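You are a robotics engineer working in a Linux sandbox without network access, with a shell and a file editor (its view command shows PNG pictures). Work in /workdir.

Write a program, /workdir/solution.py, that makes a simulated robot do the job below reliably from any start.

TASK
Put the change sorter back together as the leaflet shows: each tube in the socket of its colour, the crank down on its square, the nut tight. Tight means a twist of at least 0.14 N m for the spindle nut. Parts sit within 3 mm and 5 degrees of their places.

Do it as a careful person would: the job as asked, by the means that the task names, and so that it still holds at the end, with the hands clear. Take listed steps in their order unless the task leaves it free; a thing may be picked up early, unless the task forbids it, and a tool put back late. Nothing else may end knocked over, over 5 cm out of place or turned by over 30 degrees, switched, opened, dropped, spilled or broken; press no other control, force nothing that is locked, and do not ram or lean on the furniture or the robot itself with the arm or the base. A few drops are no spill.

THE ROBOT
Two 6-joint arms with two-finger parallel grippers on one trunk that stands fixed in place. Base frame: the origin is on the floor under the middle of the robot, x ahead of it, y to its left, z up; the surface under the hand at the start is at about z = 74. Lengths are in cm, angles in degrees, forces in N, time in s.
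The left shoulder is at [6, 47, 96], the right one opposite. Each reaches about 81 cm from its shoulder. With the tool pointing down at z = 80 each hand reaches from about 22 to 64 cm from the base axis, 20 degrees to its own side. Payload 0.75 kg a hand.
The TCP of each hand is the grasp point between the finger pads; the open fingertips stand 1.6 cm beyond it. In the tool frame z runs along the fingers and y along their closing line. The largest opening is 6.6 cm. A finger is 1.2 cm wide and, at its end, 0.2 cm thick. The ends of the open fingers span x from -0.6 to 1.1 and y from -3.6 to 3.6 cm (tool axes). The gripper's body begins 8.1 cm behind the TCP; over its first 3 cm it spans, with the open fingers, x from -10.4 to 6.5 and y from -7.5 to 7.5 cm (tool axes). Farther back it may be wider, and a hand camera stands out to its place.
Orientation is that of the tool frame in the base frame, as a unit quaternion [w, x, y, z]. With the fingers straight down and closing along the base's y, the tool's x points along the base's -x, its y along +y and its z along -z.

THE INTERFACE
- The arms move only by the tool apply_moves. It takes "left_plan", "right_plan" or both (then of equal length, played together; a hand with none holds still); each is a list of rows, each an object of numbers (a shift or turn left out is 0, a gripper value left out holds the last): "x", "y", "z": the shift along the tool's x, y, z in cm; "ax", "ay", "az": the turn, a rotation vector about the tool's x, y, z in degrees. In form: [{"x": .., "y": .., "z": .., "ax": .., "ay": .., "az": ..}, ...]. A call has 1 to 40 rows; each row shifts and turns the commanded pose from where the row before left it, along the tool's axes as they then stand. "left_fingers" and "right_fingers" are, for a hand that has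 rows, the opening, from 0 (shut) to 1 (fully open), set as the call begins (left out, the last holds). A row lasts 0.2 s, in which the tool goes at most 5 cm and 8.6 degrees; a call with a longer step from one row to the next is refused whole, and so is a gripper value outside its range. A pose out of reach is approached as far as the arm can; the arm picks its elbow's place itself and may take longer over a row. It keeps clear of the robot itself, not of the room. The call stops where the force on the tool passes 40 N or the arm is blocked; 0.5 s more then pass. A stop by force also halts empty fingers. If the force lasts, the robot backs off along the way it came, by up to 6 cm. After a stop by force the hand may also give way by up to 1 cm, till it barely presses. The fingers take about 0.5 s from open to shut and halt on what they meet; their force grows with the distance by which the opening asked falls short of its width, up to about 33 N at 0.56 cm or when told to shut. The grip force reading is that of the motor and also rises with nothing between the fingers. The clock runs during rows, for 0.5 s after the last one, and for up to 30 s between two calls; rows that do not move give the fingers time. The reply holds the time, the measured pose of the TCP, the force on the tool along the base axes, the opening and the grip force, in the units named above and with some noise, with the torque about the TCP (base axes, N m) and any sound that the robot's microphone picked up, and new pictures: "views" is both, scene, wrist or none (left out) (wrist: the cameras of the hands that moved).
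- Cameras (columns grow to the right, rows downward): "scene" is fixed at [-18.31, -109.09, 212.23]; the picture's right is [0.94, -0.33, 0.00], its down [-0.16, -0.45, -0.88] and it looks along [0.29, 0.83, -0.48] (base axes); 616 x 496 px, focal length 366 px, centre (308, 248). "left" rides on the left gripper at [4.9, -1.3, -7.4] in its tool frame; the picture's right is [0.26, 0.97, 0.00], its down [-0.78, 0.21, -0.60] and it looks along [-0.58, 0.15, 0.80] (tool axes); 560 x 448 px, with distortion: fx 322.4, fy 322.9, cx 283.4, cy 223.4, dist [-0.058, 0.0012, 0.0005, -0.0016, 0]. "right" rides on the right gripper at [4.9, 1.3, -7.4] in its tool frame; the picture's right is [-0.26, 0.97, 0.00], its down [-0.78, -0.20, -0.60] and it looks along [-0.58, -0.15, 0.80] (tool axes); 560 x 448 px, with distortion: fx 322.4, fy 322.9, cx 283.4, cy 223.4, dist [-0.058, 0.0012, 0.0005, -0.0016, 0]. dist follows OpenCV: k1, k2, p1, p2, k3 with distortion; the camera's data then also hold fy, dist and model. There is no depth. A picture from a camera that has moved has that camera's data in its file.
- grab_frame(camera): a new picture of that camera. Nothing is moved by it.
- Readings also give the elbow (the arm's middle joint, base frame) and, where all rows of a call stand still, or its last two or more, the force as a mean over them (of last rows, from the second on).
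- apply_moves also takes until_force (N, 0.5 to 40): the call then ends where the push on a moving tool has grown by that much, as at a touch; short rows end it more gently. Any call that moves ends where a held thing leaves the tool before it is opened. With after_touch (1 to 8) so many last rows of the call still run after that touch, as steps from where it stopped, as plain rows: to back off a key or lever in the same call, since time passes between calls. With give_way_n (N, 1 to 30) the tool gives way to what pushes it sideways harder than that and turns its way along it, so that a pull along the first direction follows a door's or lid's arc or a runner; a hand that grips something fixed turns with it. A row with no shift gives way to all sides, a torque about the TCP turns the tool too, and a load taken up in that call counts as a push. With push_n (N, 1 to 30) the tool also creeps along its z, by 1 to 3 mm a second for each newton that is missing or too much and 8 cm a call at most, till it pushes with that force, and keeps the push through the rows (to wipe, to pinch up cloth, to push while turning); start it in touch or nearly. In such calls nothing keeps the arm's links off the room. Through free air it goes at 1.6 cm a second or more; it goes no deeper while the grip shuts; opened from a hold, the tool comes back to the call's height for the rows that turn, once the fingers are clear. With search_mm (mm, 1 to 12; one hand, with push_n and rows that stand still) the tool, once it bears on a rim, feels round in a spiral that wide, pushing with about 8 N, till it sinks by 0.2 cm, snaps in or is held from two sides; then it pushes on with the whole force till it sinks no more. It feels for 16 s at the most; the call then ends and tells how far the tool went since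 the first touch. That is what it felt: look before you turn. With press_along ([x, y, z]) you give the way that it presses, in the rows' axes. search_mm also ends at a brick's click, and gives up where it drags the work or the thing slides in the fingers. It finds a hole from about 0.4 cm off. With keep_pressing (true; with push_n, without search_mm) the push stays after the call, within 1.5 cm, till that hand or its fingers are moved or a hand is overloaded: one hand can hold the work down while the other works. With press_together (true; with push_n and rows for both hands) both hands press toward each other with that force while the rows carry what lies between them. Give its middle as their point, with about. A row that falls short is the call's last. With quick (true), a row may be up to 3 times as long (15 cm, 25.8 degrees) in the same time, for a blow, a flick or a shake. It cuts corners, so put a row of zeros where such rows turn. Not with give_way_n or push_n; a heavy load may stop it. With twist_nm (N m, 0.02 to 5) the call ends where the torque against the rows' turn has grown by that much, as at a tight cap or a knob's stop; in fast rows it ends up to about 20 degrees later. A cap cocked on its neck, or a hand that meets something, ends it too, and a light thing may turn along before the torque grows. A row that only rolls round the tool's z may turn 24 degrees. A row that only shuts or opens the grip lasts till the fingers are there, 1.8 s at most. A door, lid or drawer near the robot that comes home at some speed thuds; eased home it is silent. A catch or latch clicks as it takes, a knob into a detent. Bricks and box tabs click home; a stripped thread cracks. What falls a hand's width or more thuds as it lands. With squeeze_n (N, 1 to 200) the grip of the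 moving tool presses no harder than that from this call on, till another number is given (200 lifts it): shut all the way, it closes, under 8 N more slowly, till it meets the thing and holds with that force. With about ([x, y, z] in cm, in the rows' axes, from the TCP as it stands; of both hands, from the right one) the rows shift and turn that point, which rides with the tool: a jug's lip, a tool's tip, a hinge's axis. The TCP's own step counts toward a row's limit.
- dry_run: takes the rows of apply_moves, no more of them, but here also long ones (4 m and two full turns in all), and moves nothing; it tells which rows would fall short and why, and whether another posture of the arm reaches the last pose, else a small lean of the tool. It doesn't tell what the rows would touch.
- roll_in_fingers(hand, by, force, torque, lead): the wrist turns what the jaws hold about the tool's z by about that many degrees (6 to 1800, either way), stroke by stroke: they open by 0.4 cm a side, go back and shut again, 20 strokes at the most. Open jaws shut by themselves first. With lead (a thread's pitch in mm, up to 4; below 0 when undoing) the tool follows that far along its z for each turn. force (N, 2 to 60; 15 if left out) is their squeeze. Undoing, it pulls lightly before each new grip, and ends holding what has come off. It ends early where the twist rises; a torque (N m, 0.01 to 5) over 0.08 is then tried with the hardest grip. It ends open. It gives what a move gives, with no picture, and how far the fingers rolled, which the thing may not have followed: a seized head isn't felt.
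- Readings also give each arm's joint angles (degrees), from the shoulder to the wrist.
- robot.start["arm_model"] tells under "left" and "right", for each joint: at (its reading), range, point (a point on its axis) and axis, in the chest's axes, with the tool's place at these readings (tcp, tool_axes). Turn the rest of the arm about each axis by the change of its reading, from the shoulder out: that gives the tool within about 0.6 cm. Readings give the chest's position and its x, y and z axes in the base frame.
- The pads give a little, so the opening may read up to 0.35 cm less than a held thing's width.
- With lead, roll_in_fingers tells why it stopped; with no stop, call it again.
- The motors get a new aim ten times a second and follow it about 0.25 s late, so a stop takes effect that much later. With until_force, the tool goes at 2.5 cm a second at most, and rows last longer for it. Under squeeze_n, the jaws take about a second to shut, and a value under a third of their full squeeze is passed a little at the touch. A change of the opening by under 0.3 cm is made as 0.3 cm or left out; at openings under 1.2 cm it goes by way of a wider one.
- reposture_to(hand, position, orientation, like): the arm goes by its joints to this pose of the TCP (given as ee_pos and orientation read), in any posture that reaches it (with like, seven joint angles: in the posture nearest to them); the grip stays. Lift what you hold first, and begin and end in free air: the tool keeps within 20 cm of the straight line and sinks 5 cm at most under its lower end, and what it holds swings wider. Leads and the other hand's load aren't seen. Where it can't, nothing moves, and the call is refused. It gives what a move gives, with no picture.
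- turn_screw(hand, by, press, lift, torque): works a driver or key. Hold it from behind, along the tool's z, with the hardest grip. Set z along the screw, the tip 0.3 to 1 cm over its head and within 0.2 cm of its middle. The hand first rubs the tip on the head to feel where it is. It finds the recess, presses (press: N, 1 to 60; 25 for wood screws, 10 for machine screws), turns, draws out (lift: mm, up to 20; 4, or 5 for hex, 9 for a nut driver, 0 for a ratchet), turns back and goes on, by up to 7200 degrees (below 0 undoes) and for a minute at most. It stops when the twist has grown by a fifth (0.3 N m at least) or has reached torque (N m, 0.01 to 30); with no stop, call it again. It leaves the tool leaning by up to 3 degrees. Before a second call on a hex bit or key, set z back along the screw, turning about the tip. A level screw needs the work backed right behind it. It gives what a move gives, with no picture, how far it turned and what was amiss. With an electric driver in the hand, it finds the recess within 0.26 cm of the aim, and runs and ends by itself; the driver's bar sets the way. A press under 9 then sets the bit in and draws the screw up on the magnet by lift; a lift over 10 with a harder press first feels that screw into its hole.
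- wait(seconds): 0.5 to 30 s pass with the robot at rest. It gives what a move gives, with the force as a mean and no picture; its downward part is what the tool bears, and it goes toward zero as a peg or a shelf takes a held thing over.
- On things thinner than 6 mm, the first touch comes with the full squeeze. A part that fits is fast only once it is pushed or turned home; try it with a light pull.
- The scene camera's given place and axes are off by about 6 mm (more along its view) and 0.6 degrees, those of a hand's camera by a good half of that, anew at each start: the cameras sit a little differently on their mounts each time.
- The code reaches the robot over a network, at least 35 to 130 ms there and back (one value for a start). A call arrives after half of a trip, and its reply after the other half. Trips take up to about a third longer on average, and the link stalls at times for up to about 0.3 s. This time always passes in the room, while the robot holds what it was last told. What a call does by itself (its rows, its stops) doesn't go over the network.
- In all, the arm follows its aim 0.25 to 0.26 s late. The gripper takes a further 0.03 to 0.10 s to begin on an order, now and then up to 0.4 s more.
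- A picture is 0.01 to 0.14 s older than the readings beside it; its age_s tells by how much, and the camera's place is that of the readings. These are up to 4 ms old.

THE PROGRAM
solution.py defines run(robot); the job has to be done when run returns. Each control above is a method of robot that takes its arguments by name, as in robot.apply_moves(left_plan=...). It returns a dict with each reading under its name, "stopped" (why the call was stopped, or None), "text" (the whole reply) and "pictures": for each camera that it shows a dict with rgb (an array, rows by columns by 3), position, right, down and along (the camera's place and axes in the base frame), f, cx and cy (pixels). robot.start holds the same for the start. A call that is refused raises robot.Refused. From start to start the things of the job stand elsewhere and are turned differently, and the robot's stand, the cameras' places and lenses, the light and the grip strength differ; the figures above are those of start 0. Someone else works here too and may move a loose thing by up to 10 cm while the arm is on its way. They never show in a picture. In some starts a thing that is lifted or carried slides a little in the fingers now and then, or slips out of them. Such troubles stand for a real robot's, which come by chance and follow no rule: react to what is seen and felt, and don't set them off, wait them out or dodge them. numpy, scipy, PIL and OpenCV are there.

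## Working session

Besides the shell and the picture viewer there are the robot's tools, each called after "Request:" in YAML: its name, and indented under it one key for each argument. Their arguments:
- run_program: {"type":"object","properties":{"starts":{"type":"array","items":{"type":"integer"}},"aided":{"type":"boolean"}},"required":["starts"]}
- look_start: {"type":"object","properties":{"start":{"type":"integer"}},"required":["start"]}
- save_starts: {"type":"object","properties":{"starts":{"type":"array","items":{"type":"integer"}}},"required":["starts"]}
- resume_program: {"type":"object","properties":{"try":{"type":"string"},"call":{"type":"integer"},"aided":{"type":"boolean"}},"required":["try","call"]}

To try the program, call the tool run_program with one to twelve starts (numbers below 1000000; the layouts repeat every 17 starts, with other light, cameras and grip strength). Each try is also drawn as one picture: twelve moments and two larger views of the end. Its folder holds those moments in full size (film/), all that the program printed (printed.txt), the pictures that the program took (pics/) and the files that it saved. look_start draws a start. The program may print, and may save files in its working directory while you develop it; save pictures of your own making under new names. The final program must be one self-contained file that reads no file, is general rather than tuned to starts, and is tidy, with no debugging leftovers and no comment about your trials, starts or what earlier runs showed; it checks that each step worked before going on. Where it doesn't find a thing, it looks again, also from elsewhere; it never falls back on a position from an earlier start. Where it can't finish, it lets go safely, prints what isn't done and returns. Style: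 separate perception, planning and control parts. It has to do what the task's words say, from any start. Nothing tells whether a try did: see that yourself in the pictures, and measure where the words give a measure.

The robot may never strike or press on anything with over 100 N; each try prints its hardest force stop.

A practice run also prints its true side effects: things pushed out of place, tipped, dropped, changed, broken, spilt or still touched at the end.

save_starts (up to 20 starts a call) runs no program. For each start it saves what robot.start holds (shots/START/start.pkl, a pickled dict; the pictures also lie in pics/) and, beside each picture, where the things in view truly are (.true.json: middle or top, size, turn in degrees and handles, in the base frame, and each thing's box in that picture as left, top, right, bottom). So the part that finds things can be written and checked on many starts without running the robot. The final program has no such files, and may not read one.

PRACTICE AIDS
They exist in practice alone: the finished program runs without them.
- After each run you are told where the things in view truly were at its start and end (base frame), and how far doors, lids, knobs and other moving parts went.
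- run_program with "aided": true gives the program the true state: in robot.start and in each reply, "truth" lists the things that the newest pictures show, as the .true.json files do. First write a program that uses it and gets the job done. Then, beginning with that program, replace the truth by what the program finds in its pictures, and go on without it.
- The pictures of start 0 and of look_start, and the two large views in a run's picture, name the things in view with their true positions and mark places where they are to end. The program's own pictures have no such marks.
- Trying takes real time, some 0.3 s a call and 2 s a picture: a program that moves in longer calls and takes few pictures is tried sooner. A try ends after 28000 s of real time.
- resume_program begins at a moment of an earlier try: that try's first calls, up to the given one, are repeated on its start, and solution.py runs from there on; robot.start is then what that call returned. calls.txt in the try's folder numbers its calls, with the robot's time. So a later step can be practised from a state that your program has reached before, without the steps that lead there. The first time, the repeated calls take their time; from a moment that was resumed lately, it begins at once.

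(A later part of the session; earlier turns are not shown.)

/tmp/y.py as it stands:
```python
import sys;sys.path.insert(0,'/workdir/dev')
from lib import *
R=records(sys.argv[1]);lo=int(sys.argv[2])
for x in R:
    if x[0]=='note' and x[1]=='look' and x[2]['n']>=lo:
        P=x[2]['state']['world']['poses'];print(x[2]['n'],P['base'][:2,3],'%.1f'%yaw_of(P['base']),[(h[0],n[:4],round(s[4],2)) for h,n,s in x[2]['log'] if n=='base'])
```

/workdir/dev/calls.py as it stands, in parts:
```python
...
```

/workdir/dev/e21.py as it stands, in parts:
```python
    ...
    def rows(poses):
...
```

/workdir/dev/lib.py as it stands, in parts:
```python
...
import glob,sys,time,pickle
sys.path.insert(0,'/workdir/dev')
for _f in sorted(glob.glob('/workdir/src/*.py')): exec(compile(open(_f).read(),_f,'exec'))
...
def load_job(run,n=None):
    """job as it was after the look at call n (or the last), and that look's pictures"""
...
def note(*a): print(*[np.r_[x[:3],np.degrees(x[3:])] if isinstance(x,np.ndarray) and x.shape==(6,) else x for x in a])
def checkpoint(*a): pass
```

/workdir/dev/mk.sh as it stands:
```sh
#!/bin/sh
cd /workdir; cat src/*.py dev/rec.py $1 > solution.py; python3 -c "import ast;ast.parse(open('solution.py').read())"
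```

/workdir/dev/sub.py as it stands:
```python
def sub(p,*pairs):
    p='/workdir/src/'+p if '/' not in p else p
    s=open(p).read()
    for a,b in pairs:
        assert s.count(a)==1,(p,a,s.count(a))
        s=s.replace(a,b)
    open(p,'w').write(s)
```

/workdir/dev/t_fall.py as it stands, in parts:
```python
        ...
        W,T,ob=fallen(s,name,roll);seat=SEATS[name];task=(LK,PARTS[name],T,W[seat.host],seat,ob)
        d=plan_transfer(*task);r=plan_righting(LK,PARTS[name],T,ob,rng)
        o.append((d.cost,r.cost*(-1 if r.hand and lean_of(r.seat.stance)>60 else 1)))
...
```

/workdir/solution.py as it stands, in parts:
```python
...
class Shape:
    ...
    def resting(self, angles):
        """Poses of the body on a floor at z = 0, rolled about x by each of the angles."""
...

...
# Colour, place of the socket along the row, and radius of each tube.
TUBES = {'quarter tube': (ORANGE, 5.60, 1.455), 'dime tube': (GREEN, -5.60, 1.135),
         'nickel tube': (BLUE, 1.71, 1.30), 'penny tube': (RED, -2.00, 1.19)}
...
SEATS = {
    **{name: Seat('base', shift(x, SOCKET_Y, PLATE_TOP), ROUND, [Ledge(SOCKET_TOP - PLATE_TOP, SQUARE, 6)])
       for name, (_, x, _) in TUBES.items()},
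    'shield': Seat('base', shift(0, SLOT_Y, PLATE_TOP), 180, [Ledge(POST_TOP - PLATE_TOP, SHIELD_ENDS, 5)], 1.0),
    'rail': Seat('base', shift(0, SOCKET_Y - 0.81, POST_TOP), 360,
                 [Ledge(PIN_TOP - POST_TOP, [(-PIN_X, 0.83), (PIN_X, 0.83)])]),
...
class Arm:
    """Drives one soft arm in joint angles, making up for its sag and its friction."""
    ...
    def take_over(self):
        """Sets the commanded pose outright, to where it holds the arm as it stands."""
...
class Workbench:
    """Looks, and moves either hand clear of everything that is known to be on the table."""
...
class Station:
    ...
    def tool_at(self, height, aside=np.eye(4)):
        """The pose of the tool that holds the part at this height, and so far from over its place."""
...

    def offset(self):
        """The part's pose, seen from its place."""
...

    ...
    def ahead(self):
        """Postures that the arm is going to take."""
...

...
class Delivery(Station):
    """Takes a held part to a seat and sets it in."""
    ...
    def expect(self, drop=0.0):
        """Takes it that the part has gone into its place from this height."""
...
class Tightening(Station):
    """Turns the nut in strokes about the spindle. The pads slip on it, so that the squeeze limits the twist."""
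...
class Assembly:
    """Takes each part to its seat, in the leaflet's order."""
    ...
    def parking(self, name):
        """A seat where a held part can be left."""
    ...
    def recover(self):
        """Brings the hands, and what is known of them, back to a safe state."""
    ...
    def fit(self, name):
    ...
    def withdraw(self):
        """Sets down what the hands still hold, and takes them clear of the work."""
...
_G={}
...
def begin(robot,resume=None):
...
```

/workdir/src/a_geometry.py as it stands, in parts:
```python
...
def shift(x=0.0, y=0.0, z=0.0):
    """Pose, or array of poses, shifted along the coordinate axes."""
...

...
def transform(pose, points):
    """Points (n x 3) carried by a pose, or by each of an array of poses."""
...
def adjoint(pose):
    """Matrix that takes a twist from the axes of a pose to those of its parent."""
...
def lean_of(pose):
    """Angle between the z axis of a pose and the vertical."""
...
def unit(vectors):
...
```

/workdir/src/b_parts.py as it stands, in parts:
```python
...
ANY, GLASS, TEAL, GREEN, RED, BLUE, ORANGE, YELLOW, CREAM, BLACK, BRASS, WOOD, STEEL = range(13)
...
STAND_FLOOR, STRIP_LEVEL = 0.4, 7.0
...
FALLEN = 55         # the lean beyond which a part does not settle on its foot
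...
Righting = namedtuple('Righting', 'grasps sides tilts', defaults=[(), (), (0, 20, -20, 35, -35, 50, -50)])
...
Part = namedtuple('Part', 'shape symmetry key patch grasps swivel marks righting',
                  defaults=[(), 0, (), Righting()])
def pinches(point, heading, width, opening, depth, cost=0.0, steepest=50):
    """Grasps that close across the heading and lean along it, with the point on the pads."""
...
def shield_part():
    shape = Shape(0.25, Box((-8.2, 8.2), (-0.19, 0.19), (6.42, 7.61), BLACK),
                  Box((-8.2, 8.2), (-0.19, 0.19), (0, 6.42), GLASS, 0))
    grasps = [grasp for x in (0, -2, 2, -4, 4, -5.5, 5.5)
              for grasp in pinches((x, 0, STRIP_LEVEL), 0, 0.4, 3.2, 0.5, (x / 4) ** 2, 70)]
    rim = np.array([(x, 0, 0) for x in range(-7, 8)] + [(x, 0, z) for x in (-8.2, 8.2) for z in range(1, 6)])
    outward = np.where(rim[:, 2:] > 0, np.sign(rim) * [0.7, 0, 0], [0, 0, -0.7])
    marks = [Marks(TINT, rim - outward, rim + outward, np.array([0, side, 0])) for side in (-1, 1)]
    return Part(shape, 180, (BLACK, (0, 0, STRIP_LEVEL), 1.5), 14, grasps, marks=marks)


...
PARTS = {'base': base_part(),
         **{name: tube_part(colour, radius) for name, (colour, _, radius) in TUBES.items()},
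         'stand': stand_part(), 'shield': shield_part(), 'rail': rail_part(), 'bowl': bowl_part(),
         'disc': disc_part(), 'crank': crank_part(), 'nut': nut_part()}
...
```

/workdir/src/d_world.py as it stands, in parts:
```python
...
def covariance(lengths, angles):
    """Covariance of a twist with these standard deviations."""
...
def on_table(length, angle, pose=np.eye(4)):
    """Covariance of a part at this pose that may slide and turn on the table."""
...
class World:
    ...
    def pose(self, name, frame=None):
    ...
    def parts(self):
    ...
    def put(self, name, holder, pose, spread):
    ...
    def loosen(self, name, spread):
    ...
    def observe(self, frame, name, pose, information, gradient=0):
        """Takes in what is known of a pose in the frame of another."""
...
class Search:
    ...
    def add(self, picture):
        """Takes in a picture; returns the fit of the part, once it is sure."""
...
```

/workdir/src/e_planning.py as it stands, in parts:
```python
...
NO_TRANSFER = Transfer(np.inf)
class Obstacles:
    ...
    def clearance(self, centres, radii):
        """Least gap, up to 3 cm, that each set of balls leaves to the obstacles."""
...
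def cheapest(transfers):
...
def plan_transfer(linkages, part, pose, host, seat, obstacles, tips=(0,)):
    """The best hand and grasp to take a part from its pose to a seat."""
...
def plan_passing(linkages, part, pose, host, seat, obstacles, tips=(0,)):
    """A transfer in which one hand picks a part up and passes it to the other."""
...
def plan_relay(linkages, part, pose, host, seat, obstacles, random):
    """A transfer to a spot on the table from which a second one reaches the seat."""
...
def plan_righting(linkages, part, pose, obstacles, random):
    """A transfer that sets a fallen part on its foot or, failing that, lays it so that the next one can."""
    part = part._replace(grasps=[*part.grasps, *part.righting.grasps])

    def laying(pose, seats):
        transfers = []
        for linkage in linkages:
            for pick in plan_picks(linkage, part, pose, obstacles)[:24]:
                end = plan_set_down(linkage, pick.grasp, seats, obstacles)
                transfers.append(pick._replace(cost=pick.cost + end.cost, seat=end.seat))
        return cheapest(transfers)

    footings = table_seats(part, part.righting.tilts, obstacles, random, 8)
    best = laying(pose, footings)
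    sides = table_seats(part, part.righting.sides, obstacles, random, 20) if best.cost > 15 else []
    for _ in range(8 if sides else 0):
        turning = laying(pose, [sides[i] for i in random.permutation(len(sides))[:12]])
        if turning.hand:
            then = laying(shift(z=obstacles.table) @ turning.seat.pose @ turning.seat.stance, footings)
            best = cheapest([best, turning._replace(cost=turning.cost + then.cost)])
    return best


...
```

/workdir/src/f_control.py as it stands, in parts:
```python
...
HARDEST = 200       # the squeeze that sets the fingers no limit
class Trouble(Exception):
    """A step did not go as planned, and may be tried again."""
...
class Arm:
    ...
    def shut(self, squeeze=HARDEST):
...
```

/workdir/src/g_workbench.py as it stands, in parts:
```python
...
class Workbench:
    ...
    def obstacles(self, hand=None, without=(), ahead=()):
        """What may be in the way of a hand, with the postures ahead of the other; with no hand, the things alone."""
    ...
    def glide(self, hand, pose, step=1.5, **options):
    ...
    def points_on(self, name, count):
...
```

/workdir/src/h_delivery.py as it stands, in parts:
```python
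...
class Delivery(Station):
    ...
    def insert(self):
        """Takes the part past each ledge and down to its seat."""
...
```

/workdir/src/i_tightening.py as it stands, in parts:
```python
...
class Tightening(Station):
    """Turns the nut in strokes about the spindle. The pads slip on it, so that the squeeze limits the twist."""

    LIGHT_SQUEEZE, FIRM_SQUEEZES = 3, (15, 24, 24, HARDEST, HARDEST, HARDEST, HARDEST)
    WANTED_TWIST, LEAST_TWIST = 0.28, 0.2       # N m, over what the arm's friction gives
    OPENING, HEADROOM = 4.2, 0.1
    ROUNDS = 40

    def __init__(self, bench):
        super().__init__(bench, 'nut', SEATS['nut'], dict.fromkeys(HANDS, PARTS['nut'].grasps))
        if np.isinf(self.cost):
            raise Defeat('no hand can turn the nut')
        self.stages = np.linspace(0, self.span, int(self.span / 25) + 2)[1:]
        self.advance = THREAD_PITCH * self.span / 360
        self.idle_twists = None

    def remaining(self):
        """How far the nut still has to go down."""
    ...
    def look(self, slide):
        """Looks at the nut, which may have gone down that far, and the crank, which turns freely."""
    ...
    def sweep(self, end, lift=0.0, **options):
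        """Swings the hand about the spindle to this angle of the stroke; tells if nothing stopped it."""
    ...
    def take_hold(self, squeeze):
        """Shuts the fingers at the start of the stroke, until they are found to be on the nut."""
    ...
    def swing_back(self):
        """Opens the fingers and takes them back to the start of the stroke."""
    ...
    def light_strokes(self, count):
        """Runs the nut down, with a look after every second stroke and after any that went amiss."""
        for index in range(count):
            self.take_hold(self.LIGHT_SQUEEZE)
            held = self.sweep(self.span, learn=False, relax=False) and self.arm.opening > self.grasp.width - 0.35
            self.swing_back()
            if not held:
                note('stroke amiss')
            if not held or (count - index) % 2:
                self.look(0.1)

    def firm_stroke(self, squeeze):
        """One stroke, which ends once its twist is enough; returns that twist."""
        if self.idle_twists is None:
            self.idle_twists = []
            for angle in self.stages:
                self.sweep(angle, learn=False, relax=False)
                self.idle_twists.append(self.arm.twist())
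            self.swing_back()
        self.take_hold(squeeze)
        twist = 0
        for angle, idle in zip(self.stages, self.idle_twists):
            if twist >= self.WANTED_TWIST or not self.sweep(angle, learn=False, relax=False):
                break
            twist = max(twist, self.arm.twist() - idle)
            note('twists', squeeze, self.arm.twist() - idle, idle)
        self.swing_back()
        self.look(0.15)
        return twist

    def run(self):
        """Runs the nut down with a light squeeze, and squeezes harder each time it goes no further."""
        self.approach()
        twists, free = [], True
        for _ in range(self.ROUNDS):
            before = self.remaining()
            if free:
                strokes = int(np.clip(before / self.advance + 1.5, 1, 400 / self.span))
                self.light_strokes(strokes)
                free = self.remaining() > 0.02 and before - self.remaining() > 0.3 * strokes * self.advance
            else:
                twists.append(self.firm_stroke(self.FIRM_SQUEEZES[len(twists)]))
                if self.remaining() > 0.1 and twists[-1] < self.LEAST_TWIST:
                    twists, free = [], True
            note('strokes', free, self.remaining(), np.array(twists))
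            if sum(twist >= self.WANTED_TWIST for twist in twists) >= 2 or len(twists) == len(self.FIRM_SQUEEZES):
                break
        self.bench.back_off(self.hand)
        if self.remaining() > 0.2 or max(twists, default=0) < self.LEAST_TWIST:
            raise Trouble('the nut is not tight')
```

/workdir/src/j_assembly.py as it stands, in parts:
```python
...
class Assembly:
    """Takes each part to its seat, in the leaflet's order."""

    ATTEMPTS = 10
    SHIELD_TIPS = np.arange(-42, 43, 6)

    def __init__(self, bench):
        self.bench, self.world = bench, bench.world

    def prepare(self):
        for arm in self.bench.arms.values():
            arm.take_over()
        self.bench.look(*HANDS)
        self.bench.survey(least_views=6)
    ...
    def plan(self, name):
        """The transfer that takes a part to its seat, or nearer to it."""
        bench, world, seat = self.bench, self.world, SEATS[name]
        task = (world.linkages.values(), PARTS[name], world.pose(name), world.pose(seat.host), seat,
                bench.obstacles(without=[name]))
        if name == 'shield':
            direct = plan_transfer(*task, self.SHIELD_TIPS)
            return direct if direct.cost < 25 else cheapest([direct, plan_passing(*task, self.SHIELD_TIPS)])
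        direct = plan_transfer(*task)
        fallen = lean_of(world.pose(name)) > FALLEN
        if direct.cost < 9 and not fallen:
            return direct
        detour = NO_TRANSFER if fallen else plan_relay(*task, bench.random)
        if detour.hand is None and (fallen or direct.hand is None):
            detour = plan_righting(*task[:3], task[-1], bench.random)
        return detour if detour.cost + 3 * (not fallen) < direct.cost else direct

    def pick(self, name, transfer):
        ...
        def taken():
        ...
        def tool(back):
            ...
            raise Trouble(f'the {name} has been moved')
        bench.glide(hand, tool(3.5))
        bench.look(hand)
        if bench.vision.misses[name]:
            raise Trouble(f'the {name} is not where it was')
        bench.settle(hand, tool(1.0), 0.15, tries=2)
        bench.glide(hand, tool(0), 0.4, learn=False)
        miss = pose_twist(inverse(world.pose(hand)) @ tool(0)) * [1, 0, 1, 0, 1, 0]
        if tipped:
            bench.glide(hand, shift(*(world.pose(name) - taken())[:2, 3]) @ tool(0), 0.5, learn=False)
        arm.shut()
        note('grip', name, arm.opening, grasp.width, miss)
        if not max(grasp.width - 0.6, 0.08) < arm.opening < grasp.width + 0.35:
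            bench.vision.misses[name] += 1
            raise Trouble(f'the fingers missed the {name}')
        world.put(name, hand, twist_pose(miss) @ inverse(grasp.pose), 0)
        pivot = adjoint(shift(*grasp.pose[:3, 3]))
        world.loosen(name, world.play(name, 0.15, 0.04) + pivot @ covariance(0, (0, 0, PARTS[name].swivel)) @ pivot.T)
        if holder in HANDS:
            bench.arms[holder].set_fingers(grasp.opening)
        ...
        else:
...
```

```bash
cd /workdir; python3 /tmp/y.py 035_start70 290 | head -30;  python3 dev/calls.py 035_start70 368 408 | cut -c1-150; grep -h -E "twists" runs/035_start{54,58,59,66,72,74,80}/log.txt | awk '{printf "%s:%s(%s) ", $4,$5,$6} END {print ""}' | fold -w 200
```

```text
292 [39.56 -5.55] -173.6 [('l', 'base', np.float64(0.37))]
294 [39.55 -5.55] -173.6 [('l', 'base', np.float64(0.38))]
296 [39.54 -5.57] -173.6 [('l', 'base', np.float64(0.38))]
307 [39.53 -5.58] -173.7 [('l', 'base', np.float64(0.37))]
317 [39.53 -5.58] -173.7 [('l', 'base', np.float64(0.38))]
327 [39.52 -5.58] -173.7 [('l', 'base', np.float64(0.37))]
338 [39.51 -5.58] -173.7 [('l', 'base', np.float64(0.36))]
349 [39.51 -5.59] -173.7 [('l', 'base', np.float64(0.37))]
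360 [39.5  -5.59] -173.7 [('l', 'base', np.float64(0.36))]
383 [39.5  -5.59] -173.8 [('l', 'base', np.float64(0.37))]
393 [39.5  -5.59] -173.7 [('l', 'base', np.float64(0.36))]
406 [39.52 -5.61] -173.7 [('l', 'base', np.float64(0.15))]
411 [39.6  -5.94] -173.5 [('l', 'base', np.float64(0.14))]
416 [39.69 -6.04] -173.3 [('l', 'base', np.float64(0.12))]
421 [39.69 -6.06] -173.2 [('l', 'base', np.float64(0.15))]
427 [39.56 -6.1 ] -172.9 []
429 [39.55 -6.1 ] -172.9 []
434 [39.55 -6.1 ] -172.9 []
436 [39.55 -6.1 ] -172.9 [('l', 'base', np.float64(0.12)), ('r', 'base', np.float64(0.11))]
438 [39.55 -6.1 ] -172.9 [('l', 'base', np.float64(0.14)), ('r', 'base', np.float64(0.15))]
445 [39.61 -6.08] -172.9 [('l', 'base', np.float64(0.14)), ('r', 'base', np.float64(0.11))]
447 [39.64 -6.14] -172.9 [('l', 'base', np.float64(0.14)), ('r', 'base', np.float64(0.2))]
449 [39.63 -6.15] -172.9 [('l', 'base', np.float64(0.15))]
455 [39.64 -6.16] -172.9 [('l', 'base', np.float64(0.15))]
460 [39.61 -6.14] -172.9 [('l', 'base', np.float64(0.15))]
465 [39.62 -6.16] -172.9 [('l', 'base', np.float64(0.15))]
471 [39.63 -6.16] -172.9 [('r', 'base', np.float64(0.13))]
473 [39.63 -6.16] -172.9 [('r', 'base', np.float64(0.13))]
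479 [39.63 -6.16] -172.9 [('r', 'base', np.float64(0.21))]
481 [39.63 -6.16] -172.9 [('l', 'base', np.float64(0.07)), ('r', 'base', np.float64(0.1))]
368 apply_ 919 {} r n5 [40.14, -5.58, 94.08] F[3.1, 3.5, -0.5] w4.21 q[51. 36. 59. -1. 82. 47.]  []
369 apply_ 920 {'right_fingers': 0.6363636363636365} r n3 [40.14, -5.59, 94.1] F[2.5, 3.1, -0.4] w4.21 q[51. 36. 59. -1. 82. 47.]  []
370 apply_ 926 {} r n27 [39.54, -5.46, 94.36] F[-3.2, -3.1, -1.1] w4.21 q[  51.   35.   60.   -1.   81. -133.]  []
371 apply_ 928 {} r n3 [39.59, -5.51, 94.26] F[-2.2, -3.4, -2.5] w4.21 q[  51.   35.   60.   -1.   81. -132.]  []
372 apply_ 930 {'right_fingers': 0.0, 'squeeze_n': 15} r n3 [39.79, -5.74, 94.29] F[1.8, 0.4, 0.3] w2.69 q[  51.   35.   60.   -1.   81. -132.]  []
373 apply_ 931 {} r n4 [39.85, -5.61, 94.25] F[-3.6, -7.5, 0.7] w2.69 q[  51.   36.   59.   -1.   81. -110.]  []
374 apply_ 932 {} r n5 [39.87, -5.47, 94.3] F[-2.1, -4.0, 0.4] w2.67 q[ 51.  36.  59.  -1.  81. -88.]  []
375 apply_ 934 {} r n5 [39.96, -5.33, 94.31] F[-3.7, -4.7, -0.7] w2.71 q[ 51.  36.  58.  -1.  81. -65.]  []
376 apply_ 935 {} r n4 [40.1, -5.38, 94.31] F[-1.6, -2.7, 0.4] w2.71 q[ 51.  36.  59.  -1.  81. -43.]  []
377 apply_ 937 {} r n5 [40.19, -5.57, 94.34] F[-4.6, -6.2, 0.3] w2.69 q[ 51.  36.  58.  -1.  82. -21.]  []
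378 apply_ 938 {} r n5 [40.35, -5.51, 94.29] F[0.1, -3.3, 0.5] w2.69 q[51. 36. 58. -1. 81.  2.]  []
379 apply_ 940 {} r n5 [40.28, -5.64, 94.27] F[5.6, 3.9, 2.0] w2.71 q[51. 36. 58. -1. 82. 24.]  []
380 apply_ 942 {} r n5 [40.34, -5.73, 94.3] F[3.5, 2.9, -2.7] w2.71 q[50. 36. 59. -1. 81. 47.]  []
381 apply_ 943 {'right_fingers': 0.6363636363636365} r n3 [40.35, -5.6, 94.32] F[5.2, 5.7, 1.0] w4.21 q[50. 36. 59. -0. 81. 47.]  []
382 apply_ 949 {} r n27 [39.57, -5.44, 94.39] F[-3.0, -2.8, -1.0] w4.21 q[  51.   35.   60.   -0.   81. -133.]  []
383 apply_ 950 {'views': 'wrist'} l n1 [30.04, 11.09, 94.42] F[0.0, -0.5, -0.2] w6.60 q[-38.   6. 121. -69.  45.  60.]  []
384 apply_ 952 {} r n3 [39.65, -5.59, 94.41] F[-2.3, -2.9, -1.7] w4.21 q[  51.   35.   60.   -0.   81. -132.]  []
385 apply_ 953 {'right_fingers': 0.0, 'squeeze_n': 24} r n3 [39.9, -5.74, 94.35] F[-1.7, -3.3, 0.4] w2.71 q[  51.   35.   60.   -1.   81. -132.]  []
386 apply_ 955 {} r n4 [39.87, -5.63, 94.33] F[-4.1, -7.7, 0.3] w2.67 q[  51.   36.   59.   -1.   82. -110.]  []
387 apply_ 956 {} r n5 [39.88, -5.5, 94.44] F[-5.9, -6.9, 0.0] w2.67 q[ 51.  36.  59.  -1.  81. -87.]  []
388 apply_ 958 {} r n4 [39.91, -5.27, 94.43] F[-2.4, -3.8, -0.3] w2.71 q[ 51.  36.  59.  -1.  81. -65.]  []
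389 apply_ 959 {} r n5 [40.14, -5.44, 94.39] F[-3.2, -5.2, -0.6] w2.71 q[ 51.  36.  58.  -1.  82. -43.]  []
390 apply_ 961 {} r n5 [40.25, -5.28, 94.41] F[-0.2, -3.3, 0.1] w2.67 q[ 51.  36.  58.  -1.  81. -20.]  []
391 apply_ 962 {'right_fingers': 0.6363636363636365} r n3 [40.21, -5.29, 94.41] F[-0.1, 0.0, -0.2] w4.16 q[ 51.  36.  58.  -0.  81. -20.]  []
392 apply_ 966 {} r n18 [39.57, -5.47, 94.24] F[-2.6, -3.5, -2.4] w4.16 q[  51.   36.   60.   -0.   81. -132.]  []
393 apply_ 967 {'views': 'wrist'} l n1 [30.04, 11.09, 94.42] F[-0.3, -0.1, 0.1] w6.60 q[-38.   6. 121. -69.  45.  60.]  []
394 apply_ 969 {} r n3 [39.82, -5.43, 94.27] F[2.8, 4.9, 0.2] w4.16 q[  51.   35.   60.   -0.   81. -132.]  []
395 apply_ 970 {'right_fingers': 0.0, 'squeeze_n': 24} r n3 [39.88, -5.73, 94.26] F[1.3, -0.2, 0.4] w2.71 q[  51.   35.   60.   -0.   81. -132.]  []
396 apply_ 972 {} r n4 [39.9, -5.64, 94.31] F[-4.2, -6.5, -0.4] w2.67 q[  51.   36.   59.   -1.   81. -110.]  []
397 apply_ 973 {} r n5 [39.91, -5.5, 94.32] F[-4.0, -6.2, 0.3] w2.67 q[ 51.  36.  59.  -1.  82. -88.]  []
398 apply_ 975 {} r n5 [39.95, -5.31, 94.32] F[-6.3, -5.2, 0.0] w2.71 q[ 51.  36.  58.  -1.  82. -65.]  []
399 apply_ 976 {} r n4 [40.04, -5.13, 94.36] F[0.1, -1.3, -3.6] w2.69 q[ 51.  36.  58.  -1.  81. -43.]  []
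400 apply_ 978 {} r n5 [40.69, -5.35, 94.34] F[0.7, -0.6, -0.2] w2.62 q[ 51.  37.  57.  -1.  81. -20.]  []
401 apply_ 980 {} r n4 [40.8, -5.26, 94.74] F[9.5, 9.1, -0.5] w2.12 q[50. 36. 58. -1. 81.  2.]  []
402 apply_ 982 {} r n4 [41.84, -5.56, 94.84] F[5.7, 4.2, -3.0] w0.00 q[50. 36. 57. -1. 80. 25.] stopped in row 4 (right hand): the held thing left the
403 repost 982 {} r n0 [42.4, -5.6, 94.86] F[6.8, 5.7, -0.8] w0.00 q[49. 36. 58. -2. 79. 25.] stopped (right hand): the held thing left the tool; the 
404 apply_ 984 {'right_fingers': 0.6363636363636365} r n3 [41.93, -5.74, 94.83] F[0.8, -0.9, 0.3] w4.23 q[49. 36. 58. -1. 80. 25.]  []
405 apply_ 989 {} r n25 [39.26, -5.8, 94.18] F[-5.0, -4.4, 3.2] w4.35 q[  51.   35.   60.   -1.   82. -132.]  []
406 apply_ 990 {'views': 'wrist'} l n1 [30.04, 11.09, 94.42] F[0.9, 0.9, -1.0] w6.60 q[-38.   6. 121. -69.  45.  60.]  []
407 apply_ 992 {} r n3 [39.48, -5.95, 94.17] F[-7.7, -6.7, 3.0] w4.35 q[  51.   35.   60.   -1.   82. -132.]  []
408 apply_ 993 {'right_fingers': 0.0, 'squeeze_n': 200} r n3 [39.96, -6.15, 94.27] F[-6.2, -8.0, 0.9] w0.00 q[  51.   35.   60.   -1.   81. -132.]  []
15:0.20(0.04) 15:0.13(0.04) 15:0.16(0.06) 15:0.14(0.01) 15:0.24(0.02) 24:0.12(0.04) 24:0.16(0.04) 24:0.01(0.06) 24:0.13(0.01) 24:0.29(0.02) 24:0.13(0.04) 24:0.15(0.04) 24:0.06(0.06) 24:0.16(0.01) 24:0
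.29(0.02) 15:0.14(0.07) 15:0.19(0.03) 15:0.09(0.06) 15:0.04(0.05) 15:0.23(0.04) 24:0.23(0.07) 24:0.25(0.03) 24:0.01(0.06) 24:0.19(0.05) 24:0.30(0.04) 24:0.21(0.07) 24:0.28(0.03) 15:0.10(0.07) 15:0.13(
0.05) 15:0.10(-0.01) 24:0.21(0.07) 24:-0.05(0.05) 24:0.23(-0.01) 24:0.17(0.07) 24:-0.06(0.05) 24:0.21(-0.01) 200:0.17(0.07) 200:-0.01(0.05) 200:0.19(-0.01) 200:0.19(0.07) 200:-0.04(0.05) 200:0.22(-0.0
1) 200:0.16(0.07) 200:0.01(0.05) 200:0.16(-0.01) 200:0.19(0.07) 200:-0.05(0.05) 200:0.23(-0.01) 15:0.10(0.09) 15:0.10(0.04) 15:0.05(0.03) 15:0.05(0.04) 15:0.20(0.03) 24:0.25(0.09) 24:0.10(0.04) 24:0.0
7(0.03) 24:0.22(0.04) 24:0.31(0.03) 24:0.18(0.09) 24:0.08(0.04) 24:0.00(0.03) 24:0.20(0.04) 24:0.31(0.03) 15:0.22(0.06) 15:0.16(0.04) 15:0.13(0.01) 15:0.01(0.05) 15:0.18(0.05) 24:0.10(0.06) 24:0.26(0.
04) 24:0.30(0.01) 24:0.12(0.06) 24:0.23(0.04) 24:0.27(0.01) 24:0.01(0.05) 24:0.17(0.05) 200:0.16(0.06) 200:0.27(0.04) 200:0.33(0.01) 15:0.09(0.07) 15:-0.15(0.08) 15:0.08(0.06) 24:0.17(0.07) 24:-0.01(0
.08) 24:0.24(0.06) 24:0.07(0.07) 24:0.08(0.08) 24:0.29(0.06) 200:0.14(0.07) 200:-0.03(0.08) 200:0.21(0.06) 200:0.01(0.07) 200:-0.08(0.08) 200:0.19(0.06) 200:0.05(0.07) 200:-0.03(0.08) 200:0.26(0.06) 2
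00:0.07(0.07) 200:0.05(0.08) 200:0.25(0.06) 15:0.19(0.08) 15:0.17(0.03) 15:0.06(0.09) 15:0.07(0.07) 15:0.18(0.07) 24:0.17(0.08) 24:0.25(0.03) 24:0.18(0.09) 24:0.08(0.07) 24:0.23(0.07) 24:0.16(0.08) 24
:0.29(0.03) 200:0.18(0.08) 200:0.33(0.03) 
```

```bash
cd /workdir; cat > /tmp/e.py <<'E'
import sys;sys.path.insert(0,'/workdir/dev')
from sub import sub
sub('b_parts.py',
("""    return Part(shape, 180, (BLACK, (0, 0, STRIP_LEVEL), 1.5), 14, grasps, marks=marks)
""",
"""    spares = [grasp for x in (0, -2.5, 2.5, -5, 5, -7, 7)
              for grasp in pinches((x, 0, STRIP_LEVEL), 0, 0.4, 2.4, 0.9, 2 + (x / 4) ** 2, 50)]
    return Part(shape, 180, (BLACK, (0, 0, STRIP_LEVEL), 1.5), 14, grasps, 0, marks, Righting(spares))
"""))
sub('j_assembly.py',
("""        task = (world.linkages.values(), PARTS[name], world.pose(name), world.pose(seat.host), seat,
                bench.obstacles(without=[name]))
        if name == 'shield':
""",
"""        part, fallen = PARTS[name], lean_of(world.pose(name)) > FALLEN
        if fallen:
            part = part._replace(grasps=[*part.grasps, *part.righting.grasps])
        task = world.linkages.values(), part, world.pose(name), world.pose(seat.host), seat, bench.obstacles(without=[name])
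        if name == 'shield':
"""),
("""        fallen = lean_of(world.pose(name)) > FALLEN
        if direct""","        if direct"),
("""        if tipped:
            bench.glide(hand, shift(*(world.pose(name) - taken())[:2, 3]) @ tool(0), 0.5, learn=False)
""",
"""        if tipped:
            if lean_of(world.pose(name)) > FALLEN:
                arm.shut(10)
            pivoting = np.maximum((world.pose(name) - taken())[:3, 3], [-np.inf, -np.inf, 0])
            bench.glide(hand, shift(*pivoting) @ tool(0), 0.5, learn=False)
"""),
("    SHIELD_TIPS = np.arange(-42, 43, 6)\n","    SHIELD_TIPS = np.arange(-48, 49, 6)\n"))
sub('i_tightening.py',
("(15, 24, 24, HARDEST, HARDEST, HARDEST, HARDEST)","(18, 20, 24, 24, HARDEST, HARDEST, HARDEST)"),
("WANTED_TWIST, LEAST_TWIST = 0.28, 0.2 ","WANTED_TWIST, LEAST_TWIST = 0.23, 0.18"),
("        self.stages = np.linspace(0, self.span, int(self.span / 25) + 2)[1:]\n","        self.stages = np.arange(8, min(self.span, 56) + 1, 8)\n"),
("        self.idle_twists = None\n","        self.idle_twist = None\n"),
("""            if not held:
                note('stroke amiss')
""","""            note('stroke', held)
"""),
("""    def firm_stroke(self, squeeze):
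        \"\"\"One stroke, which ends once its twist is enough; returns that twist.\"\"\"
        if self.idle_twists is None:
            self.idle_twists = []
            for angle in self.stages:
                self.sweep(angle, learn=False, relax=False)
                self.idle_twists.append(self.arm.twist())
            self.swing_back()
        self.take_hold(squeeze)
        twist = 0
        for angle, idle in zip(self.stages, self.idle_twists):
            if twist >= self.WANTED_TWIST or not self.sweep(angle, learn=False, relax=False):
                break
            twist = max(twist, self.arm.twist() - idle)
            note('twists', squeeze, self.arm.twist() - idle, idle)
        self.swing_back()
        self.look(0.15)
        return twist
""",
"""    def feel_centre(self):
        \"\"\"Takes it that a firm squeeze has drawn the nut midway between the pads.\"\"\"
        held = self.world.pose('nut', self.hand)
        across = adjoint(held)[1]
        miss = transform(held, PARTS['nut'].shape.centre[None])[0, 1]
        note('centre', miss)
        self.world.loosen('base', on_table(0.1, 0.3))
        self.world.observe(self.hand, 'nut', shift(y=-miss) @ held, np.outer(across, across) / 0.04 ** 2)

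    def twists(self, idle=0.0):
        \"\"\"Turns the hand stage by stage until its twist is enough, and back; returns the twist at each stage.\"\"\"
        twists = []
        for angle in self.stages:
            if max(twists, default=0) >= self.WANTED_TWIST or not self.sweep(angle, learn=False, relax=False):
                break
            twists.append(self.arm.twist() - idle)
        note('twists', np.array([*twists, 0, 0][:9] if len(twists) == 6 else twists), idle)
        self.swing_back()
        return twists or [0]

    def firm_stroke(self, squeeze):
        \"\"\"One short stroke with a firm squeeze; returns the greatest twist that the nut took.\"\"\"
        if self.idle_twist is None:
            self.idle_twist = np.median(self.twists())
        self.take_hold(squeeze)
        self.feel_centre()
        twist = max(self.twists(self.idle_twist))
        self.look(0.15)
        if self.bench.vision.misses['base']:
            raise Trouble('the base has turned with the nut')
        return twist
"""),
("np.clip(before / self.advance + 1.5, 1, 400 / self.span)","np.clip((before + 0.05) / self.advance + 1, 1, 400 / self.span)"),
("""                if self.remaining() > 0.1 and twists[-1] < self.LEAST_TWIST:
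                    twists, free = [], True
""",
"""                free = twists[-1] < self.LEAST_TWIST
                if free and self.remaining() > 0.1:
                    twists = []
"""))
sub('e_planning.py',
("""    part = part._replace(grasps=[*part.grasps, *part.righting.grasps])

    def laying""","""    def laying"""))
sub('j_assembly.py',
("""        part, fallen = PARTS[name], lean_of(world.pose(name)) > FALLEN
        if fallen:
            part = part._replace(grasps=[*part.grasps, *part.righting.grasps])
        task = world.linkages.values(), part, world.pose(name), world.pose(seat.host), seat, bench.obstacles(without=[name])
        if name == 'shield':
            direct = plan_transfer(*task, self.SHIELD_TIPS)
            return direct if direct.cost < 25 else cheapest([direct, plan_passing(*task, self.SHIELD_TIPS)])
        direct = plan_transfer(*task)
        if direct.cost < 9 and not fallen:
            return direct
        detour = NO_TRANSFER if fallen else plan_relay(*task, bench.random)
        if detour.hand is None and (fallen or direct.hand is None):
            detour = plan_righting(*task[:3], task[-1], bench.random)
        return detour if detour.cost + 3 * (not fallen) < direct.cost else direct
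""",
"""        part, pose, obstacles = PARTS[name], world.pose(name), bench.obstacles(without=[name])
        linkages, fallen = world.linkages.values(), lean_of(pose) > FALLEN
        any_way = part._replace(grasps=[*part.grasps, *part.righting.grasps])
        task = pose, world.pose(seat.host), seat, obstacles
        if name == 'shield':
            task = linkages, any_way if fallen else part, *task, self.SHIELD_TIPS
            direct = plan_transfer(*task)
            return direct if direct.cost < 25 else cheapest([direct, plan_passing(*task)])
        direct = plan_transfer(linkages, part, *task)
        if direct.cost < 9 and not fallen:
            return direct
        detour = NO_TRANSFER if fallen else plan_relay(linkages, part, *task, bench.random)
        if detour.hand is None and (fallen or direct.hand is None):
            detour = plan_righting(linkages, any_way, pose, obstacles, bench.random)
        return detour if detour.cost + 3 * (not fallen) < direct.cost else direct
"""))
E
python3 /tmp/e.py; sed -i 's/r=plan_righting(LK,PARTS\[name\],T/r=plan_righting(LK,PARTS[name]._replace(grasps=[*PARTS[name].grasps,*PARTS[name].righting.grasps]),T/' dev/t_fall.py
cat > /tmp/t.py <<'E'
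import sys;sys.path.insert(0,'/workdir/dev')
from lib import *
j,p=load_job('035_start61',133);w=j.world
z=unit(np.array([-.96,.28,-.08]));x=np.array([np.cos(np.radians(-106)),np.sin(np.radians(-106)),0]);x=unit(x-z*(x@z))
T=shift(55.1,24.08,2.55);T[:3,:3]=np.c_[x,np.cross(z,x),z]
w.put('shield','table',T,covariance(.2,2));t=time.time()
tr=j.plan('shield');print(tr.cost,tr.hand,tr.grasp and (tr.grasp.pose[:3,3],tr.grasp.opening,180-lean_of(tr.grasp.pose)),tr.hand and lean_of(tr.offset),tr.passing is not None,time.time()-t)
E
python3 /tmp/t.py; grep -h "pick shield" runs/03*/log.txt | cut -c10-80 | sort | uniq -c | sort -k5 -n -r | head -40
```

```text
19.84739780089764 left (array([ 5.66, -0.  ,  7.48]), 3.2, np.float64(30.0)) 48.0 False 5.034469842910767
      1 pick shield left 23.40 lean 50 tip 24 base
      1 pick shield left 23.34 lean 50 tip 24 base
      1 pick shield left 12.09 lean 10 tip 36 base
      1 pick shield left 10.18 lean 45 tip 0 base
      1 pick shield left 6.76 lean 35 tip 6 base
      1 pick shield left 6.39 lean 35 tip 0 base
      1 pick shield left 4.65 lean 20 tip 6 base
      1 pick shield left 4.39 lean 30 tip 0 base
      1 pick shield left 3.21 lean 25 tip 0 base
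      1 pick shield left 2.74 lean 25 tip 0 base
      1 pick shield left 2.65 lean 20 tip 0 base
      1 pick shield left 2.64 lean 25 tip 0 base
      1 pick shield left 2.58 lean 10 tip 0 base
      1 pick shield left 2.57 lean 25 tip 0 base
      1 pick shield left 2.42 lean 20 tip 0 base
      1 pick shield left 2.31 lean 20 tip 0 base
      1 pick shield left 2.28 lean 20 tip 0 base
      1 pick shield left 2.21 lean 20 tip 0 base
      1 pick shield left 2.13 lean 10 tip 0 base
      1 pick shield left 2.00 lean 0 tip 0 base
      2 pick shield left 1.96 lean 10 tip 0 base
      1 pick shield left 1.23 lean 0 tip 0 base
      1 pick shield right 0 lean 30 tip 0 base
```

```bash
cd /workdir; cat > dev/e22.py <<'E'
# dev: full job with made-up drops for start numbers 100..299; goes on after a tube, shield or rail fails
import re as _re
_S=int(_re.search(r'start(\d+)',_os.getcwd()).group(1))
_rng=np.random.default_rng(_S);_drops={};_skip=set()
if 100<=_S<300:
    for _n in SEATS:
        if _rng.random()<(0.35 if 'tube' in _n else 0.65):
            _u=_rng.random();_drops[_n]=5 if _u<.3 else 7+int(_rng.integers(4,12)) if _u<.9 else 7+int(_rng.integers(12,25))
_send0=Arm._send
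def _send(self,rows,**o):
    held=_G['job'].bench.held(self.hand) if 'job' in _G else []
    if held and held[0] in _drops and len(rows)>3:
        name=held[0];d=_drops[name]
        if d>=len(rows): _drops[name]-=len(rows)
        else:
            del _drops[name]
            _send0(self,rows[:max(d,1)],**o)
            self.note(self.robot.apply_moves(**{self.hand+'_plan':[{}],self.hand+'_fingers':min((self.opening+1.0)/6.6,1)}))
            self.take_over();self.shut();note('DROP',name,_G['job'].world.pose(name)[:3,3],self.opening)
            raise Trouble('made-up drop')
    _send0(self,rows,**o)
Arm._send=_send
_missing0=Workbench.missing
Workbench.missing=lambda s:[n for n in _missing0(s) if n not in _skip]
_fit0=Assembly.fit
def _fit(self,name):
    try: _fit0(self,name)
    except Defeat as e:
        note('DEFEAT',name,e)
        if not (100<=_S<300) or name in('bowl','disc','crank','nut'): raise
        _skip.add(name);self.bench.vision.searches.pop(name,None);self.bench.vision.last_poses.pop(name,None)
Assembly.fit=_fit
RESUME={}
def run(robot):
    try:
        if robot.start['clock']>5:
            r,n,todo,lost=RESUME[_S];_drops.clear()
            j=begin(robot,(r,n));j.bench.vision.searches={}
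            for a in j.bench.arms.values(): a.take_over()
            j.recover()
            try:
                for n in todo: j.fit(n);checkpoint('done '+n)
            except (Trouble,Defeat) as e: note('TROUBLE',e)
            j.withdraw()
        else:
            j=begin(robot);note('drops',_drops);note('UNDONE',j.run())
    except Exception: note(_tb.format_exc())
E
cat > /tmp/t.py <<'E'
import sys;sys.path.insert(0,'/workdir/dev')
from lib import *
j,p=load_job('035_start68',26);w=j.world;b=j.bench
print(w.holders['quarter tube']);s=j.parking('quarter tube');d=Delivery(b,'quarter tube',s);print(d.cost,d.offset()[:3,3],d.tool_at(0)[:3,3],d.ahead().shape);d.expect();print(w.pose('quarter tube'))
w.put('quarter tube','table',shift(40,25)@PARTS['quarter tube'].shape.resting([90])[0],on_table(.3,3));t=time.time();tr=j.plan('quarter tube');print(tr.cost,tr.seat.host,lean_of(tr.seat.stance),time.time()-t)
j,p=load_job('035_start70',383);w=j.world;b=j.bench
T=Tightening(b);print(T.stages,w.pose('nut',T.hand)[:3,3]);T.feel_centre();print(w.pose('nut',T.hand)[:3,3])
E
python3 /tmp/t.py; sh dev/mk.sh dev/e22.py; python3 -m pyflakes solution.py 2>&1 | head
```

```text
left
station quarter tube table left 0.39630126124674253 0.0
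0.39630126124674253 [ -2.8  -21.62   3.83] [49.04 40.04 81.41] (3, 6)
[[ 0.5  -0.87 -0.   49.  ]
 [ 0.87  0.5  -0.   40.  ]
 [ 0.   -0.    1.   73.92]
 [ 0.    0.    0.    1.  ]]
python3.13: No module named pyflakes
Traceback (most recent call last):
  File "/tmp/t.py", line 5, in <module>
    w.put('quarter tube','table',shift(40,25)@PARTS['quarter tube'].shape.resting([90])[0],on_table(.3,3));t=time.time();tr=j.plan('quarter tube');print(tr.cost,tr.seat.host,lean_of(tr.seat.stance),time.time()-t)
                                                                                                                                                                 ^^^^^^^^^^^^
AttributeError: 'NoneType' object has no attribute 'host'
```

```bash
cd /workdir; cat > /tmp/t.py <<'E'
import sys;sys.path.insert(0,'/workdir/dev')
from lib import *
j,p=load_job('035_start68',26);w=j.world;b=j.bench
print({n:w.pose(n)[:2,3].round() for n in w.parts()})
for xy in ((40,25),(49,40),(30,35),(30,-30)):
  w.put('quarter tube','table',shift(*xy)@PARTS['quarter tube'].shape.resting([90])[0],on_table(.3,3));t=time.time();tr=j.plan('quarter tube');print(b.obstacles(without=['quarter tube']).clearance(b.points_on('quarter tube',50),0),tr.cost,tr.hand and (tr.seat.host,lean_of(tr.seat.stance)),time.time()-t)
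j,p=load_job('035_start70',383);w=j.world;b=j.bench
T=Tightening(b);print(T.stages,w.pose('nut',T.hand)[:3,3]);T.feel_centre();print(w.pose('nut',T.hand)[:3,3])
E
python3 /tmp/t.py
```

```text
{'base': array([37., 13.]), 'quarter tube': array([66., 27.]), 'dime tube': array([38., 55.]), 'nickel tube': array([30., 29.]), 'penny tube': array([38., 27.]), 'stand': array([57., 44.]), 'shield': array([57., 44.]), 'rail': array([39., 42.]), 'bowl': array([57., -4.]), 'disc': array([ 47., -21.]), 'crank': array([ 33., -30.]), 'nut': array([ 38., -10.])}
-0.5129709249052052 inf None 13.478230953216553
0.4624663967823409 5.394697573000466 ('table', np.float64(0.0)) 1.3985753059387207
0.4624663967822983 4.625902511595636 ('table', np.float64(0.0)) 1.787339210510254
-0.44903097127866476 3.7337887512895738 ('table', np.float64(0.0)) 1.3094654083251953
station nut base right 8.990950241035156 180
[ 8 16 24 32 40 48 56] [0.45 0.39 2.31]
centre 0.39085433737211905
[0.46 0.06 2.31]
```

Request:
run_program:
  starts: [102,104,105,106]

```text
start 102: the program ran to its end; ended at 1376 s after 407 calls; force stops 0; side effects: sorter rotor on the floor; picture: runs/036_start102/film.png
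truly, at the start (base frame, cm): change sorter base middle [36.8, 13.2, 83.5], turned 97.0 degrees; dime tube middle [38.3, 54.4, 77.7], turned -87.0 degrees; penny tube middle [38.5, 27.2, 77.7], turned -52.0 degrees; nickel tube middle [29.9, 28.6, 77.7], turned 161.0 degrees; quarter tube middle [66.2, 26.7, 77.7], turned 159.0 degrees; front shield middle [56.8, 43.4, 78.2], turned -85.0 degrees; coin rail middle [39.1, 41.3, 74.8], turned -86.0 degrees; hopper bowl middle [56.4, -3.9, 75.9], turned -29.0 degrees; pocket disc middle [46.9, -20.5, 76.7], turned 18.0 degrees; hand crank middle [32.8, -28.8, 75.6], turned 143.0 degrees; spindle nut middle [37.6, -9.6, 74.7], turned -20.0 degrees; shield stand middle [56.9, 43.4, 75.1], turned -85.0 degrees
truly, at the end (base frame, cm): change sorter base middle [36.8, 13.2, 83.5], turned 97.0 degrees; dime tube middle [42.7, 8.4, 79.7], turned -56.0 degrees; penny tube middle [42.3, 12.0, 79.7], turned 46.0 degrees; nickel tube middle [41.8, 15.6, 79.7], turned 159.0 degrees; quarter tube middle [41.4, 19.4, 79.7], turned -2.0 degrees; front shield middle [51.0, 16.2, 74.2], turned -85.0 degrees; coin rail middle [42.9, 14.1, 84.6], turned 97.0 degrees; hopper bowl middle [35.5, 13.0, 87.7], turned 97.0 degrees; hand crank middle [32.8, -28.8, 75.6], turned 143.0 degrees
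Stopped: not found: disc.

start 104: the program ran to its end; ended at 1359 s after 546 calls; force stops 0; side effects: none; picture: runs/036_start104/film.png
truly, at the start (base frame, cm): change sorter base middle [40.4, -5.1, 83.5], turned -173.0 degrees; dime tube middle [30.9, 28.4, 77.7], turned -133.0 degrees; penny tube middle [48.9, 8.5, 77.7], turned 119.0 degrees; nickel tube middle [21.4, 16.9, 77.7], turned -89.0 degrees; quarter tube middle [37.5, 10.4, 77.7], turned -168.0 degrees; front shield middle [53.0, 22.7, 78.2], turned -108.0 degrees; coin rail middle [40.3, 32.5, 74.8], turned 92.0 degrees; hopper bowl middle [49.4, -24.8, 75.9], turned -86.0 degrees; pocket disc middle [33.8, -40.5, 76.7], turned -114.0 degrees; hand crank middle [26.9, -22.4, 75.6], turned -13.0 degrees; spindle nut middle [58.4, -40.4, 74.7], turned -163.0 degrees; shield stand middle [53.1, 22.7, 75.1], turned -108.0 degrees
truly, at the end (base frame, cm): change sorter base middle [40.8, -5.7, 83.5], turned -177.0 degrees; dime tube middle [46.1, -0.1, 79.7], turned 21.0 degrees; penny tube middle [42.5, -0.3, 79.7], turned 78.0 degrees; nickel tube middle [38.9, -0.5, 79.7], turned -85.0 degrees; quarter tube middle [34.9, -0.7, 79.7], turned -121.0 degrees; front shield middle [40.3, 2.1, 79.8], turned 3.0 degrees; coin rail middle [40.4, 0.4, 84.6], turned -177.0 degrees; hopper bowl middle [40.8, -7.1, 87.7], turned -177.0 degrees; pocket disc middle [40.9, -7.4, 89.0], turned 94.0 degrees; hand crank middle [40.0, -7.4, 92.5], turned -177.0 degrees; spindle nut middle [40.9, -7.4, 92.5], turned -47.0 degrees

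start 105: the program ran to its end; ended at 1833 s after 696 calls; force stops 0; side effects: none; picture: runs/036_start105/film.png
truly, at the start (base frame, cm): change sorter base middle [52.5, 6.2, 83.5], turned -96.0 degrees; dime tube middle [39.3, 18.9, 77.7], turned 33.0 degrees; penny tube middle [34.3, 28.5, 77.7], turned 148.0 degrees; nickel tube middle [29.4, 38.4, 77.7], turned -18.0 degrees; quarter tube middle [32.7, 4.0, 77.7], turned -27.0 degrees; front shield middle [58.9, 29.8, 78.2], turned -99.0 degrees; coin rail middle [47.0, 34.2, 74.8], turned 89.0 degrees; hopper bowl middle [49.1, -18.2, 75.9], turned -143.0 degrees; pocket disc middle [55.4, -35.3, 76.7], turned 17.0 degrees; hand crank middle [30.8, 16.1, 75.6], turned 111.0 degrees; spindle nut middle [35.9, -22.6, 74.7], turned -17.0 degrees; shield stand middle [59.0, 29.8, 75.1], turned -99.0 degrees
truly, at the end (base frame, cm): change sorter base middle [52.5, 6.1, 83.5], turned -96.0 degrees; dime tube middle [47.8, 12.2, 79.7], turned -75.0 degrees; penny tube middle [47.4, 8.7, 79.7], turned 21.0 degrees; nickel tube middle [47.0, 5.1, 79.7], turned -84.0 degrees; quarter tube middle [46.5, 1.1, 79.7], turned 0.0 degrees; front shield middle [57.1, 34.0, 75.7], turned -74.0 degrees; coin rail middle [46.3, 6.7, 84.6], turned -96.0 degrees; hopper bowl middle [53.7, 6.0, 87.7], turned -97.0 degrees; pocket disc middle [54.2, 5.9, 89.0], turned -21.0 degrees; hand crank middle [53.5, 6.3, 92.5], turned 159.0 degrees

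start 106: the program ran to its end; ended at 1556 s after 615 calls; force stops 0; side effects: none; picture: runs/036_start106/film.png
truly, at the start (base frame, cm): change sorter base middle [46.5, 0.8, 83.5], turned -173.0 degrees; dime tube middle [36.4, 36.2, 77.7], turned -144.0 degrees; penny tube middle [30.2, -2.9, 77.7], turned -97.0 degrees; nickel tube middle [36.2, 30.6, 77.7], turned 151.0 degrees; quarter tube middle [34.2, 15.2, 77.7], turned 10.0 degrees; front shield middle [58.6, 29.2, 78.2], turned -61.0 degrees; coin rail middle [43.7, 26.0, 74.8], turned 80.0 degrees; hopper bowl middle [51.8, -23.5, 75.9], turned -51.0 degrees; pocket disc middle [46.2, -43.9, 76.7], turned 15.0 degrees; hand crank middle [31.9, -25.3, 75.6], turned -116.0 degrees; spindle nut middle [57.2, -40.7, 74.7], turned -107.0 degrees; shield stand middle [58.7, 29.3, 75.1], turned -61.0 degrees
truly, at the end (base frame, cm): change sorter base middle [46.6, 0.7, 83.5], turned -173.0 degrees; penny tube middle [47.9, 6.2, 79.7], turned -100.0 degrees; nickel tube middle [44.2, 5.8, 79.7], turned 171.0 degrees; quarter tube middle [40.3, 5.3, 79.7], turned 103.0 degrees; front shield middle [45.5, 8.6, 79.8], turned 7.0 degrees; coin rail middle [45.8, 6.8, 84.6], turned -173.0 degrees; hopper bowl middle [46.7, -0.6, 87.7], turned -173.0 degrees; pocket disc middle [46.8, -1.0, 89.0], turned 157.0 degrees; hand crank middle [47.1, -0.2, 92.5], turned 67.0 degrees
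```

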